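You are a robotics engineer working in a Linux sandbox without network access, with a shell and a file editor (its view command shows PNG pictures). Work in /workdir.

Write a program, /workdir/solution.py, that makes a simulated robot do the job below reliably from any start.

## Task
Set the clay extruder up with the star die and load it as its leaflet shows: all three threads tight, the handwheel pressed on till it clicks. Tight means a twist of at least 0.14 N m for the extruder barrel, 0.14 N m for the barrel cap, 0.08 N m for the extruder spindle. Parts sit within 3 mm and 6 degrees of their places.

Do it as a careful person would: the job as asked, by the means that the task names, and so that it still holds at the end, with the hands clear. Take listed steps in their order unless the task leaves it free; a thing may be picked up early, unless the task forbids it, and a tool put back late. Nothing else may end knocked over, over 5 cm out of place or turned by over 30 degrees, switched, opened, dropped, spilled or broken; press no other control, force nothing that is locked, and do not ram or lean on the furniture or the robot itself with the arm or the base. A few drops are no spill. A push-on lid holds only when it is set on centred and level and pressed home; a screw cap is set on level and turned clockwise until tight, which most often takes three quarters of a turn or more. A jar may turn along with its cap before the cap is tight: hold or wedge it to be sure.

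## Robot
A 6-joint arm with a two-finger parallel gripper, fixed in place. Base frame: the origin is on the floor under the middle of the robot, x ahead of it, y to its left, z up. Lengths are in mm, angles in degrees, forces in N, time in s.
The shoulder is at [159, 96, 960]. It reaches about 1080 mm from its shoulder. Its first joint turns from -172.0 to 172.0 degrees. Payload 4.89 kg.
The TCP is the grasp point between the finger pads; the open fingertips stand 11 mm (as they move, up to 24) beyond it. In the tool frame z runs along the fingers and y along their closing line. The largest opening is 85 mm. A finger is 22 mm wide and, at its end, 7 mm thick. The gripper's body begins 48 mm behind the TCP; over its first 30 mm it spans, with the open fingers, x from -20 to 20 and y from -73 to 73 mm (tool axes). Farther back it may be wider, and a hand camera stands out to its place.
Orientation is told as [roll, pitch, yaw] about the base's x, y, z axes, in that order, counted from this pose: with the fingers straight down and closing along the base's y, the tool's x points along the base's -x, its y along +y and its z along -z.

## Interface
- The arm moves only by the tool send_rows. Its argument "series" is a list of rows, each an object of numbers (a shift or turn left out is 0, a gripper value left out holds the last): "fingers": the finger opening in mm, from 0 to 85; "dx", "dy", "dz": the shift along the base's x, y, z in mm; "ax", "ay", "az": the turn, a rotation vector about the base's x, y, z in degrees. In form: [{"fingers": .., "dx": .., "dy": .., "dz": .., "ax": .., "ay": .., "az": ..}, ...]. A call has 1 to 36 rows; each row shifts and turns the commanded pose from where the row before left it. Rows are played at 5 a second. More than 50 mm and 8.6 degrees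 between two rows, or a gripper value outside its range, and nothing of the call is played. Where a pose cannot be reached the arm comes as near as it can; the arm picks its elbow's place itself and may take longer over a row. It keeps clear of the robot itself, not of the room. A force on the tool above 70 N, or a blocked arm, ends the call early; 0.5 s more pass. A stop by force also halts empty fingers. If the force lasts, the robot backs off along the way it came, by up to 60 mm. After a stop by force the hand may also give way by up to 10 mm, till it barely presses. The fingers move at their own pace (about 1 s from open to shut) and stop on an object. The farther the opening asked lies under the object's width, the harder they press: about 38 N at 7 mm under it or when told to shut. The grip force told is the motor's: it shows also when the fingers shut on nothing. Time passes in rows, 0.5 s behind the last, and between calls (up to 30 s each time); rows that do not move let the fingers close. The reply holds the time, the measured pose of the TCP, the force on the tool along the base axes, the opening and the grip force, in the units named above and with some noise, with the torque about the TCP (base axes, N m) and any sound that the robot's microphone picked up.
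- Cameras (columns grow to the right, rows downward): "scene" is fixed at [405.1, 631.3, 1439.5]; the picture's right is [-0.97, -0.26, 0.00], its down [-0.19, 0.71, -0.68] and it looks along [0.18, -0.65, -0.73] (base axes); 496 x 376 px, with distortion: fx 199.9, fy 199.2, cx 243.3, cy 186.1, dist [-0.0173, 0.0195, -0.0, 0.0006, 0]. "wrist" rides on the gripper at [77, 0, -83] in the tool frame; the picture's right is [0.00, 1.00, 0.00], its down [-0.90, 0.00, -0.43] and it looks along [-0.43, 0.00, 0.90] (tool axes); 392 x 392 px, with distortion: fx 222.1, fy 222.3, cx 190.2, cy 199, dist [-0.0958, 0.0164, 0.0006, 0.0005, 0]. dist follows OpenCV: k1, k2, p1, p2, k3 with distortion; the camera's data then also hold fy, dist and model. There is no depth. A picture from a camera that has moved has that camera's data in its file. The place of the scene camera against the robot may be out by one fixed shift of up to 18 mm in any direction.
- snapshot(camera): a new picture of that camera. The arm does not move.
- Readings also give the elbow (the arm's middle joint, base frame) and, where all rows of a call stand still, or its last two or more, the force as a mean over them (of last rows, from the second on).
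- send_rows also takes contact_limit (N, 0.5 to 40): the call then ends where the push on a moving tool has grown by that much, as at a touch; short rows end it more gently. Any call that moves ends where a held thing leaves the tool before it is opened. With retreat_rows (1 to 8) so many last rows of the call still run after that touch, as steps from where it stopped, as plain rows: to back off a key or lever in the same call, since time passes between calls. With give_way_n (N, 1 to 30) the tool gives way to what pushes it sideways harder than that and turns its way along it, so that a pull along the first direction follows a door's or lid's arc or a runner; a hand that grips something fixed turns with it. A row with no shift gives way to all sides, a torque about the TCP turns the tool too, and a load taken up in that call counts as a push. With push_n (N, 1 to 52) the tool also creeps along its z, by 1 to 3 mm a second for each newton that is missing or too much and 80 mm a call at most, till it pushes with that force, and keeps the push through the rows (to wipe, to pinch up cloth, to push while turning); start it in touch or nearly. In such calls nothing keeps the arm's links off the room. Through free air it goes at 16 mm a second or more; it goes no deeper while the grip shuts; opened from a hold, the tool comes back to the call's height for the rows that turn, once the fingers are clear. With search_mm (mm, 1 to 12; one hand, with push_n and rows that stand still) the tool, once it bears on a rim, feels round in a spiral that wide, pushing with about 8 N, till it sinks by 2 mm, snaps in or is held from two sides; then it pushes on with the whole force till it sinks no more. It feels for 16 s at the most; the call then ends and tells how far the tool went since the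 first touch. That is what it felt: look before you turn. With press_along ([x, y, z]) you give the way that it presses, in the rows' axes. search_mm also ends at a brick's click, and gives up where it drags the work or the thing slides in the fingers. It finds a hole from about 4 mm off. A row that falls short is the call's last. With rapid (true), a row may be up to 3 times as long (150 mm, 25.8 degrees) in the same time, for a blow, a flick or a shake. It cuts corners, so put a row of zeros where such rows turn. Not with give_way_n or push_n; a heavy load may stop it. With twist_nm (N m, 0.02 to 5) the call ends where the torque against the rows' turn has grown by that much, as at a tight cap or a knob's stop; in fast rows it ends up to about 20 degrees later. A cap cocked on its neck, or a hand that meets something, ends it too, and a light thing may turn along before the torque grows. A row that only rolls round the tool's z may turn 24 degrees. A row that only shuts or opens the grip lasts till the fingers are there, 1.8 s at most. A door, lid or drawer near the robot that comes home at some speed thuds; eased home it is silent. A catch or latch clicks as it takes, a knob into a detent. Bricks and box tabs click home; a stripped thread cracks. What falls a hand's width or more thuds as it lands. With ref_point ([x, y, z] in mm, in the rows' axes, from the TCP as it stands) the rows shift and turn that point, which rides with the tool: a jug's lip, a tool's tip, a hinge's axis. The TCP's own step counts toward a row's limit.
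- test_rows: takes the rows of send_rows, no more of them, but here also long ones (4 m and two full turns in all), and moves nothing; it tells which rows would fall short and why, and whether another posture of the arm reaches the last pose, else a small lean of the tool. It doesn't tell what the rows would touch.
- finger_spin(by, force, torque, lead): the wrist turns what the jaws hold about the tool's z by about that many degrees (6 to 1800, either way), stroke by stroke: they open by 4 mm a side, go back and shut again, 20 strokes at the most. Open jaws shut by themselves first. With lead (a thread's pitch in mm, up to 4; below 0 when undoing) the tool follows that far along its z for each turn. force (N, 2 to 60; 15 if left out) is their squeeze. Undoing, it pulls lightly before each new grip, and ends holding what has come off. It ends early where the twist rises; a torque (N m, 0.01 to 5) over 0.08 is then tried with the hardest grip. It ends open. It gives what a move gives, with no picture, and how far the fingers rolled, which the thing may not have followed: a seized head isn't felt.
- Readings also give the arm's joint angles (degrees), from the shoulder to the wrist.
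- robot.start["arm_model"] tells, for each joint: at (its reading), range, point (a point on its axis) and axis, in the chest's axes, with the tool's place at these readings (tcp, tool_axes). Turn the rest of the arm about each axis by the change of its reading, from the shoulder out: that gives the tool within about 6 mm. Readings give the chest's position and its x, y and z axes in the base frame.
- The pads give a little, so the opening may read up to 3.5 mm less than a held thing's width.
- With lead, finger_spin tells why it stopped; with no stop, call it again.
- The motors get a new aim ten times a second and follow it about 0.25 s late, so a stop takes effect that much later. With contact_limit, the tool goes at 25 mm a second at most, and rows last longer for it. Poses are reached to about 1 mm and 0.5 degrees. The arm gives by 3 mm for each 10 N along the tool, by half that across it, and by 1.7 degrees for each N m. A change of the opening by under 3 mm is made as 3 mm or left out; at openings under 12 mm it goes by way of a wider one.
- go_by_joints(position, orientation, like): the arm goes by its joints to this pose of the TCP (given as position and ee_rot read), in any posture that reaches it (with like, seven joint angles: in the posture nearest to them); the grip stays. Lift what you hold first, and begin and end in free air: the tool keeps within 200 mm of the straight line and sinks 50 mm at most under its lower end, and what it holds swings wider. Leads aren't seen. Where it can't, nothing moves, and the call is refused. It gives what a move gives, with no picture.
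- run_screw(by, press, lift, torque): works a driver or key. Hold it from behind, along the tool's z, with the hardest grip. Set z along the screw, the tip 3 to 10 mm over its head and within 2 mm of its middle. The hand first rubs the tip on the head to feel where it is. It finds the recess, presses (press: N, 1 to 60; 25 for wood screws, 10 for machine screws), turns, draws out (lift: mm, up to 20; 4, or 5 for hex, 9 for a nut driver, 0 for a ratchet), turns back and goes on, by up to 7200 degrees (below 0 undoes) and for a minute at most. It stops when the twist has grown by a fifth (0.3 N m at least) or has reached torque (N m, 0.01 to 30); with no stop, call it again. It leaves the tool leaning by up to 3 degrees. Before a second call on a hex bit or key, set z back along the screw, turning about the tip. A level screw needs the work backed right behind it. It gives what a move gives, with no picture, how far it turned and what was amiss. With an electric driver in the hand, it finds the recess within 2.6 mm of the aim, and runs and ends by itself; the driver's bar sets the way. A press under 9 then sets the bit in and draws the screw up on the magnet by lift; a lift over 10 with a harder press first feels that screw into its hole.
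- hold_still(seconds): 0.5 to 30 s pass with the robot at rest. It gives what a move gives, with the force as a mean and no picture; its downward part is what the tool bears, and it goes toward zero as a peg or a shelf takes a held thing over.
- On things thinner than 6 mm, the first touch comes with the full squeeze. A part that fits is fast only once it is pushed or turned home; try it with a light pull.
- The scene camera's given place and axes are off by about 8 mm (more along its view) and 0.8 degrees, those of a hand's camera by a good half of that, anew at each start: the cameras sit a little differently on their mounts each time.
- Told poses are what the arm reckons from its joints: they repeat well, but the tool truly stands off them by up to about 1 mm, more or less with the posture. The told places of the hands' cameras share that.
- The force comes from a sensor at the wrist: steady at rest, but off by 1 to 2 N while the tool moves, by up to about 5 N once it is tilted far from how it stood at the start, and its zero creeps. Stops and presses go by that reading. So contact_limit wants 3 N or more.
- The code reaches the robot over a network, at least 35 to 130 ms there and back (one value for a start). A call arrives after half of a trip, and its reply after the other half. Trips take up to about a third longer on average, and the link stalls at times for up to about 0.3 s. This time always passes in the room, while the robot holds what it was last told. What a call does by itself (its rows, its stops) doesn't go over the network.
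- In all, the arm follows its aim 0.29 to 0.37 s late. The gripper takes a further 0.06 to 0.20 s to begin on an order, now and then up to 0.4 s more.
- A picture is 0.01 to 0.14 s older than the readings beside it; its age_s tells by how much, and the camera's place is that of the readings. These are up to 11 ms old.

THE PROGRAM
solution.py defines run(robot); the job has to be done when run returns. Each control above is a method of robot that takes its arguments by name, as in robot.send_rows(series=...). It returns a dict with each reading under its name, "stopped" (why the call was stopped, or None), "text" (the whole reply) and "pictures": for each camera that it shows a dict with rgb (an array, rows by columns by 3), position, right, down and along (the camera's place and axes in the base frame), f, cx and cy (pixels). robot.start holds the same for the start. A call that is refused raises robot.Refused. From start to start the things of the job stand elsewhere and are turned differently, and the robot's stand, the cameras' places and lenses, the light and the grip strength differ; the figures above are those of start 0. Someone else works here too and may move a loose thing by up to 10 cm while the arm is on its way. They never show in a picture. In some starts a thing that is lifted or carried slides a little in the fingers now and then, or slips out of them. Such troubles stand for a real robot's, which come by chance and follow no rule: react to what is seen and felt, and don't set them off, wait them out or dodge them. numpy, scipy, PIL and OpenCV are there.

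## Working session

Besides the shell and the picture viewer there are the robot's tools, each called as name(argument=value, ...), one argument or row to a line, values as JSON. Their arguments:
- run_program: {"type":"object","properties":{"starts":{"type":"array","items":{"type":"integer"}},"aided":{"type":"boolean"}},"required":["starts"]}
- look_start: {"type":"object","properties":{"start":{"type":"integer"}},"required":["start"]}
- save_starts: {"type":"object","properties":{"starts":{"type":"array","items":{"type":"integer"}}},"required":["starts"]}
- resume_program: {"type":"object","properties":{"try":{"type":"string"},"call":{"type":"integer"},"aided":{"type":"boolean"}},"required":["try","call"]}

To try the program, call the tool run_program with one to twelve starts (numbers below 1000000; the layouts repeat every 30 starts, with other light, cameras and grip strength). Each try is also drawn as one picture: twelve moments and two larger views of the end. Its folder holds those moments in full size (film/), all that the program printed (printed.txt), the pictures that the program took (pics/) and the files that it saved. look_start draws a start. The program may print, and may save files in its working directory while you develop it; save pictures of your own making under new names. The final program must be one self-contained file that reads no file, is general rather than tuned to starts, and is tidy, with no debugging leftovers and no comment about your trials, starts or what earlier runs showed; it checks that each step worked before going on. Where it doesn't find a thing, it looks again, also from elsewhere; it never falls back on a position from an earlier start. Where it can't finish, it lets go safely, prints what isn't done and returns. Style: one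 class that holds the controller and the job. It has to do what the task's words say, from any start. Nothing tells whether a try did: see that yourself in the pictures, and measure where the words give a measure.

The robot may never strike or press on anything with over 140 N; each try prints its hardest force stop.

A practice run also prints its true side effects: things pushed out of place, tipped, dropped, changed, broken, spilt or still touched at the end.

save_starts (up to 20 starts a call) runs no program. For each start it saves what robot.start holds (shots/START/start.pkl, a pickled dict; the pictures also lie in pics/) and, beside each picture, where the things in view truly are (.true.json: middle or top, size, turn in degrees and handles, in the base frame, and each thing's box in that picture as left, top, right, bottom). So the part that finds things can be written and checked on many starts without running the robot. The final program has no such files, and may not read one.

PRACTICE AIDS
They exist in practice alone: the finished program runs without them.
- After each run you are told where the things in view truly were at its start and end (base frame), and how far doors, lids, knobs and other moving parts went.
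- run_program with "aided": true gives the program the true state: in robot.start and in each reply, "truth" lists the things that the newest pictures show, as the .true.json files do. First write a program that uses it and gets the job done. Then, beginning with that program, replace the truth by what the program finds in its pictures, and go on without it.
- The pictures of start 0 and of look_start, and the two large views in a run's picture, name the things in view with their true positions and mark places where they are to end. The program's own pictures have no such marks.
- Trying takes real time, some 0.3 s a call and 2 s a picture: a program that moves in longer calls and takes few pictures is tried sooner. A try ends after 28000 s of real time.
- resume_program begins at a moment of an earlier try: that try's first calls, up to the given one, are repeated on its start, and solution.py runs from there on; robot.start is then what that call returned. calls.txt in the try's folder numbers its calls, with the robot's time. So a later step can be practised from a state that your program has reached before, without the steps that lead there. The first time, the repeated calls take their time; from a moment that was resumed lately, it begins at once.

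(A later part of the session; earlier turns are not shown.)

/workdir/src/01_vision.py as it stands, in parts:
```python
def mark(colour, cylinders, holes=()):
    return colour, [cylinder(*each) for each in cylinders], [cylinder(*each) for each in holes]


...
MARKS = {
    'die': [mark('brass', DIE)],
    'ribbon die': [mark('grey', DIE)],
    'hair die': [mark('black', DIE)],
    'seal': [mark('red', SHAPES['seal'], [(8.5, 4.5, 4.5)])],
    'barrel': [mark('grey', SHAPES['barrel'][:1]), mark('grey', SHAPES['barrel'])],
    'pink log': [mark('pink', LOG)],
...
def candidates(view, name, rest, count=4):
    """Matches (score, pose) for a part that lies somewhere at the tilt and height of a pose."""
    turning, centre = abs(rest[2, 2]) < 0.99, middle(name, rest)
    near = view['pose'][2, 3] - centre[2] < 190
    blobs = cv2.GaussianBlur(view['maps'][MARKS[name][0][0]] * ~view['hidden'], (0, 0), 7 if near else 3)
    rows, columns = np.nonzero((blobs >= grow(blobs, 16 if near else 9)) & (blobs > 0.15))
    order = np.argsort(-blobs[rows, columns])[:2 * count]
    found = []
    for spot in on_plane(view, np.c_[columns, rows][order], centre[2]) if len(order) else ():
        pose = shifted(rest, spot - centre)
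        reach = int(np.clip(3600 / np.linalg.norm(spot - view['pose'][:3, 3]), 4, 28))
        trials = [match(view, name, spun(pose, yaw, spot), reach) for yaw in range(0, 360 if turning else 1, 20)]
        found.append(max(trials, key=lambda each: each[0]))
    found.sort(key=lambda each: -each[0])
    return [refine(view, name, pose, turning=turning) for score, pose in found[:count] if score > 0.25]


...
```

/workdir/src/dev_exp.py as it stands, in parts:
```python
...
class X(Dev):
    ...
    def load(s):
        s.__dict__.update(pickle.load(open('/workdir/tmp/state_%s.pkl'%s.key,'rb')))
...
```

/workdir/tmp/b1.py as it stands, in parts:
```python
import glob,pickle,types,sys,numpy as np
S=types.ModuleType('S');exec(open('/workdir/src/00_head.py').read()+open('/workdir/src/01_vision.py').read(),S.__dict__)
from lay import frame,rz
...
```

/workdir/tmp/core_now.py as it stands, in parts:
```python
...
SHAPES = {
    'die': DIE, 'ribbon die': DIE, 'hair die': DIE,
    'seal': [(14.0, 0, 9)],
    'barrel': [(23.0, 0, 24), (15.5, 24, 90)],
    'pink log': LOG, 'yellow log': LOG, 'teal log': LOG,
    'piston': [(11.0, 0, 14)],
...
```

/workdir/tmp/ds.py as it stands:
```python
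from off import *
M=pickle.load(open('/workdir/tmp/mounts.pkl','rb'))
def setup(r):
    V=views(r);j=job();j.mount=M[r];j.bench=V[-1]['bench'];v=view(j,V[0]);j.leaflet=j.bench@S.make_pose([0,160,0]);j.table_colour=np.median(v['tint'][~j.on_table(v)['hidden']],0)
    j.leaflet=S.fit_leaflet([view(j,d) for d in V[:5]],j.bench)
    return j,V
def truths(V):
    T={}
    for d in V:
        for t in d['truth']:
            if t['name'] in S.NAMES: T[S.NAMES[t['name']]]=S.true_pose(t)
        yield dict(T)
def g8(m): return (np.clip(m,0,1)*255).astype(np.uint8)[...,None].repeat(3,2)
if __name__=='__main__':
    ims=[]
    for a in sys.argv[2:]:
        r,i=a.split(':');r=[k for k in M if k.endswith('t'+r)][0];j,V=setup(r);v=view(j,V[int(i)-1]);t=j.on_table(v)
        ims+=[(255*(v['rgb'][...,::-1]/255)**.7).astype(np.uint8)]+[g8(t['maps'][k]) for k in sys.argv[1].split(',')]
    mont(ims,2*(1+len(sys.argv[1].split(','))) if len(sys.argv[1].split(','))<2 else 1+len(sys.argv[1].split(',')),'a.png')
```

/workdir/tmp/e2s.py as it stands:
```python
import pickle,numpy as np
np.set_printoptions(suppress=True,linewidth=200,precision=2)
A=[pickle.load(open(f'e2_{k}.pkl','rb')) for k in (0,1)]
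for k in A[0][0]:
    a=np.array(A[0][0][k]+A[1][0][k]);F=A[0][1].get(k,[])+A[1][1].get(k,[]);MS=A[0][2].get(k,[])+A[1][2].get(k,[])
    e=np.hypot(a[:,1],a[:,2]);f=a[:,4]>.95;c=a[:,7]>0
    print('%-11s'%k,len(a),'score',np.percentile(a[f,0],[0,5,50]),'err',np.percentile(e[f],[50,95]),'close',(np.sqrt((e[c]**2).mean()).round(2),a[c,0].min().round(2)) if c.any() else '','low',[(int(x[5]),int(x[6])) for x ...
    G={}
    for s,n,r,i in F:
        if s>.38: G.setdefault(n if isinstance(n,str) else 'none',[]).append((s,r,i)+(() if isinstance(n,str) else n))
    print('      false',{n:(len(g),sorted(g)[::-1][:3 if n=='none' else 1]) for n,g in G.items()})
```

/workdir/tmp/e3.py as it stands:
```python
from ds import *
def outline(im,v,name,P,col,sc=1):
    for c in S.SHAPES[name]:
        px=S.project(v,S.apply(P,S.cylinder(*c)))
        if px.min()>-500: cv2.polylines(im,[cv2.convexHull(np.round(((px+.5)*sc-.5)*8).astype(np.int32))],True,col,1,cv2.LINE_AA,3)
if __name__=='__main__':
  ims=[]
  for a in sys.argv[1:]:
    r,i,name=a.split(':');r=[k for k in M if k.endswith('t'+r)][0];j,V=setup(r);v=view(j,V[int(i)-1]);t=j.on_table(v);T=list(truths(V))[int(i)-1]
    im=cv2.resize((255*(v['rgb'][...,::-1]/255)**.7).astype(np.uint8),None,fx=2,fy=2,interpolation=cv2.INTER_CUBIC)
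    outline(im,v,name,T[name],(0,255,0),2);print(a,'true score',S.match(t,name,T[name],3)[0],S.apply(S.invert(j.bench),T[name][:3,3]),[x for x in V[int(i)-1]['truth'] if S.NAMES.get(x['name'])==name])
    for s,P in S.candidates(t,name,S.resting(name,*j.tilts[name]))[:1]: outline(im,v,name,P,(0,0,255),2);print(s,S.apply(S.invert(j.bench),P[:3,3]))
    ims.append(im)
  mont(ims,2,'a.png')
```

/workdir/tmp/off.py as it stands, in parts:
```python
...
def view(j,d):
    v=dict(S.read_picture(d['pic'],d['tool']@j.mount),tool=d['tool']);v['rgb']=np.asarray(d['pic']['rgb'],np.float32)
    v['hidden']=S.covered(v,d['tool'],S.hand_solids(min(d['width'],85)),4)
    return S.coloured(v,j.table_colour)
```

View /workdir/tmp/a.png

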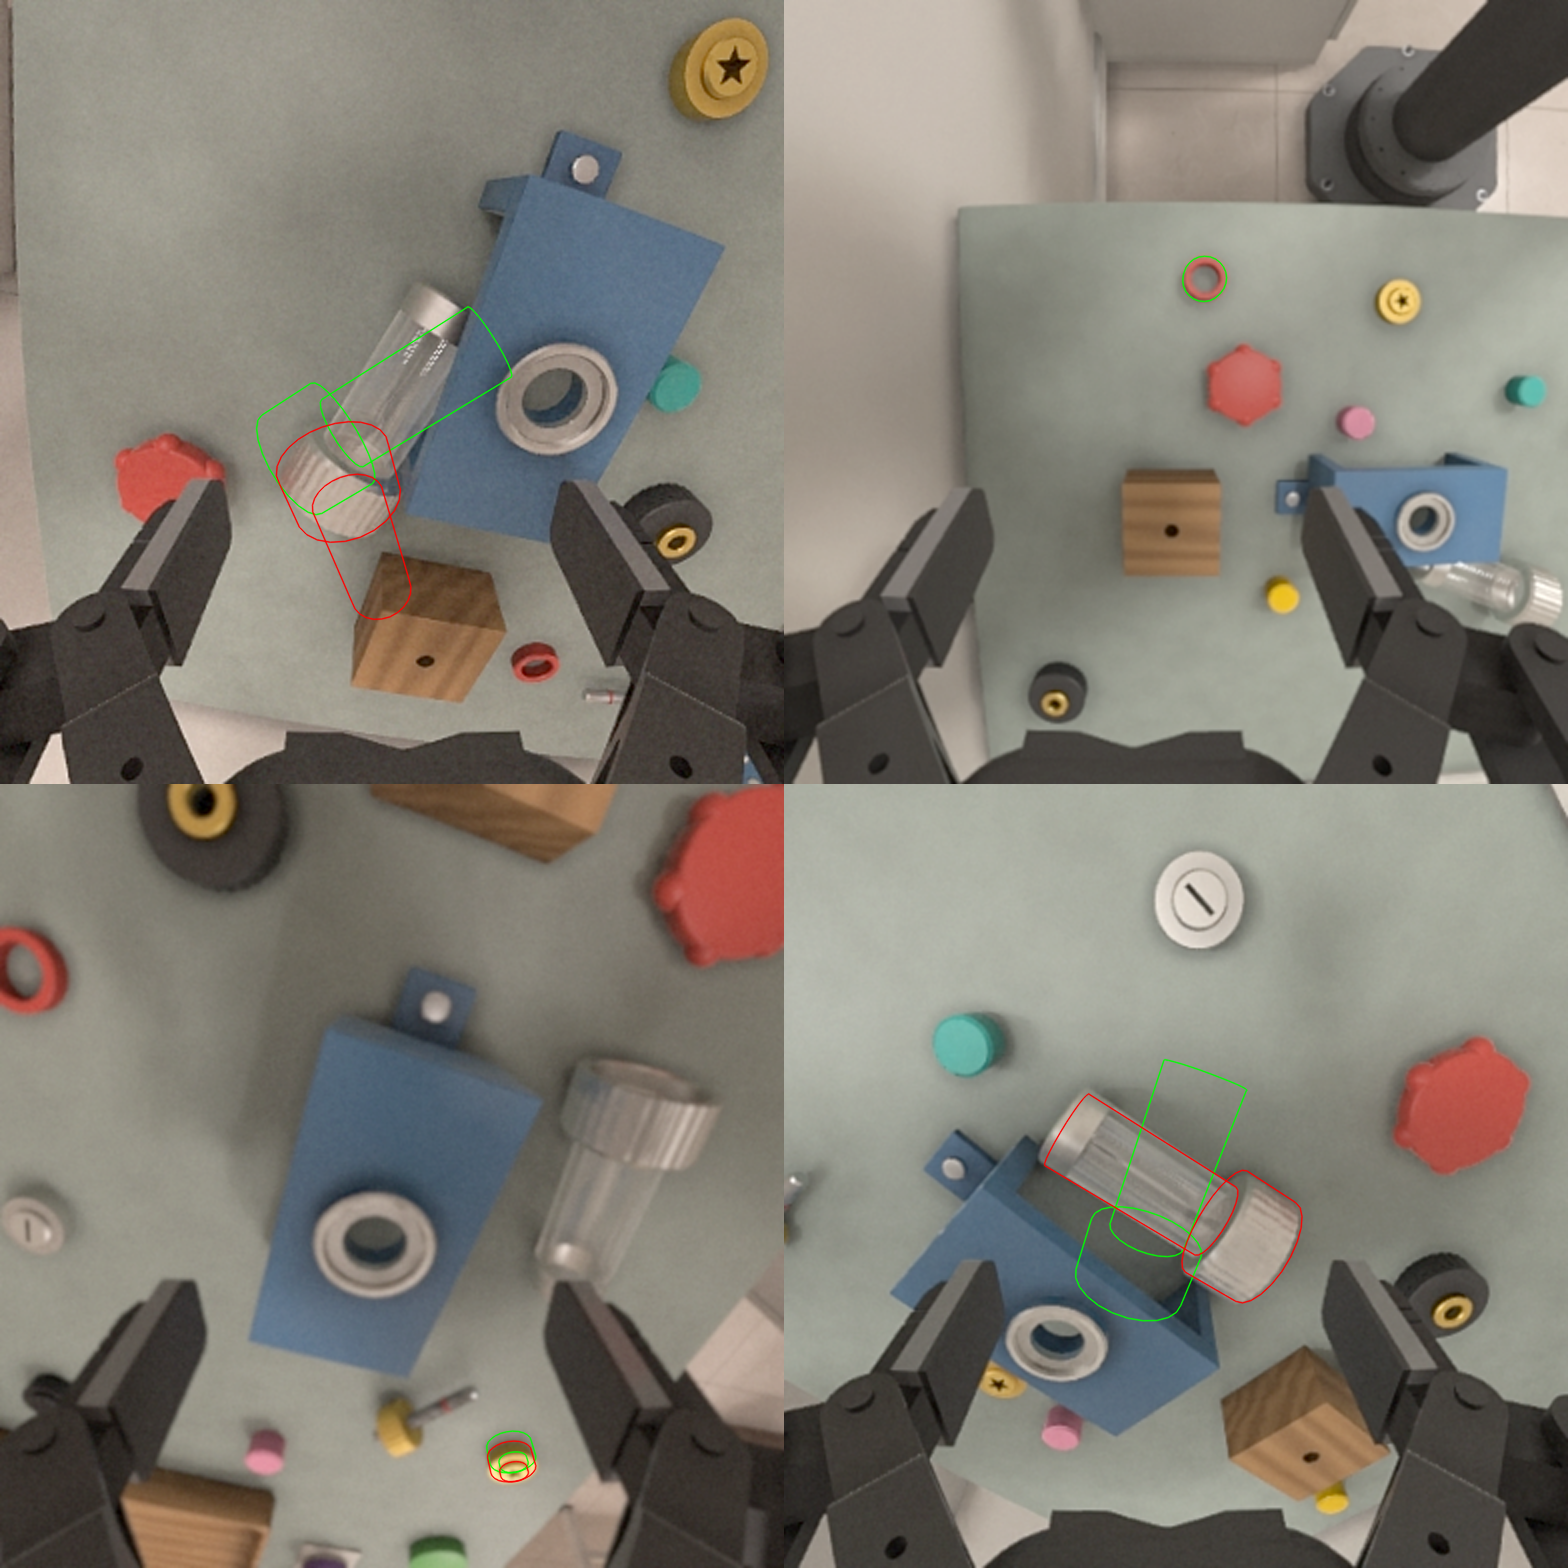

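```bash
cd /workdir/src; python3 - <<'E'
s=open('01_vision.py').read()
s=s.replace("'barrel': [mark('grey', SHAPES['barrel'][:1]), mark('grey', SHAPES['barrel'])],","'barrel': [mark('grey', SHAPES['barrel'][:1]), mark('grey', [(15.5, 80, 90)]), mark('grey', SHAPES['barrel'])],")
s=s.replace("""    blobs = cv2.GaussianBlur(view['maps'][MARKS[name][0][0]] * ~view['hidden'], (0, 0), 7 if near else 3)
""","""    blobs = cv2.GaussianBlur(view['maps'][MARKS[name][0][0]] * ~view['hidden'], (0, 0), 7 if near else 3)
    blobs += 0.2 * cv2.GaussianBlur(blobs, (0, 0), 12)
""")
open('01_vision.py','w').write(s)
E
cd ../tmp; export OMP_NUM_THREADS=1; python3 e2.py 0 & python3 e2.py 1; wait; python3 e2s.py | sed 's/np.float64//g' | grep -A1 "^seal\|^barrel\|^cap\|^piston"
```

```text
seal        97 score [0.52 0.57 0.66] err [1.17 4.85] close ((0.85), (0.67)) low [] miss [] 0
      false {}
--
piston      91 score [0.54 0.57 0.71] err [1.3 4.6] close ((0.93), (0.73)) low [] miss [] 0
      false {'barrel': (42, [(0.52, '39', 20)]), 'ribbon die': (6, [(0.49, '39', 13)]), 'none': (13, [(0.51, '50', 22, 3.0, -102.0), (0.49, '48', 21, -42.0, 50.0), (0.48, '48', 5, -38.0, 51.0)])}
cap         96 score [0.52 0.6  0.68] err [1.23 3.43] close ((0.69), (0.61)) low [] miss [] 0
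      false {}
--
barrel      81 score [0.31 0.5  0.61] err [2.02 5.05] close ((2.23), (0.33)) low [(41, 1), (32, 20)] miss [] 0
      false {'piston': (11, [(0.53, '41', 1)]), 'ribbon die': (9, [(0.55, '32', 20)]), 'none': (1, [(0.4, 't4', 6, 29.0, 139.0)]), 'barrel': (1, [(0.46, '39', 20)])}
```

```bash
cd /workdir/tmp; python3 - <<'E'
import pickle,numpy as np
np.set_printoptions(suppress=True,linewidth=200,precision=2)
A=[pickle.load(open(f'e2_{k}.pkl','rb')) for k in (0,1)]
a=np.array(A[0][0]['barrel']+A[1][0]['barrel']);print(a[a[:,7]>0]);
a=np.array(A[0][0]['spindle']+A[1][0]['spindle']);print(a[a[:,7]>0])
E
python3 e3.py 46:21:barrel 41:1:barrel 32:20:barrel 39:21:barrel 53:22:spindle 49:22:spindle | grep -v true
```

```text
[[  0.33  -2.5    5.44 156.51   0.83   1.    21.     1.  ]
 [  0.61   0.71   0.32 153.35   0.99  30.    21.     1.  ]
 [  0.61   1.24   0.25 174.04   0.92  33.    21.     1.  ]
 [  0.67   0.97   0.35 163.54   1.    38.    21.     1.  ]
 [  0.62   0.31   0.61 150.38   0.99  41.    21.     1.  ]
 [  0.62   1.35   0.34 182.92   0.86  48.    21.     1.  ]
 [  0.54  -1.26  -3.81 158.33   1.    50.    21.     1.  ]
 [  0.63   0.69  -0.79 163.21   1.     4.    21.     1.  ]
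 [  0.65  -0.85  -0.18 184.27   1.    32.    21.     1.  ]
 [  0.6   -0.83  -0.37 154.03   1.    35.    21.     1.  ]
 [  0.62  -0.55   1.25 157.99   0.96  39.    21.     1.  ]
 [  0.47   0.18  -1.92 190.34   0.75  46.    21.     1.  ]
 [  0.64  -0.45   0.4  154.41   1.    49.    21.     1.  ]
 [  0.67   1.08  -1.39 169.41   1.    53.    21.     1.  ]]
[[  0.65   1.38   0.03 190.27   1.     1.    22.     1.  ]
 [  0.59  -0.3   -2.07 167.12   1.    30.    22.     1.  ]
 [  0.7    0.63   0.87 177.35   1.    33.    22.     1.  ]
 [  0.7    0.72  -0.31 189.6    1.    38.    22.     1.  ]
 [  0.61   0.8   -1.22 167.38   1.    41.    22.     1.  ]
 [  0.6    0.35  -0.76 164.77   1.    48.    22.     1.  ]
 [  0.69   0.48  -0.43 174.94   1.    50.    22.     1.  ]
 [  0.55  -0.41  -1.01 158.31   1.     4.    22.     1.  ]
 [  0.63  -1.07  -1.62 168.78   1.    32.    22.     1.  ]
 [  0.66  -0.57  -0.56 185.07   1.    35.    22.     1.  ]
 [  0.62  -0.91   0.69 169.26   1.    39.    22.     1.  ]
 [  0.63   1.88   0.71 171.58   1.    46.    22.     1.  ]
 [  0.6   -1.56  -0.52 163.74   1.    49.    22.     1.  ]
 [  0.55   2.74  -1.85 165.65   1.    53.    22.     1.  ]]
0.47346532344818115 [ 74.78 -54.25  25.19]
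0.530660092830658 [-89.64  58.19  25.19]
0.5535309910774231 [ 13.19 170.79  25.19]
0.6167788505554199 [13.3  45.93 25.19]
0.5520715713500977 [  47.57 -110.85   13.  ]
0.59601891040802 [212.85 -99.69  13.  ]
```

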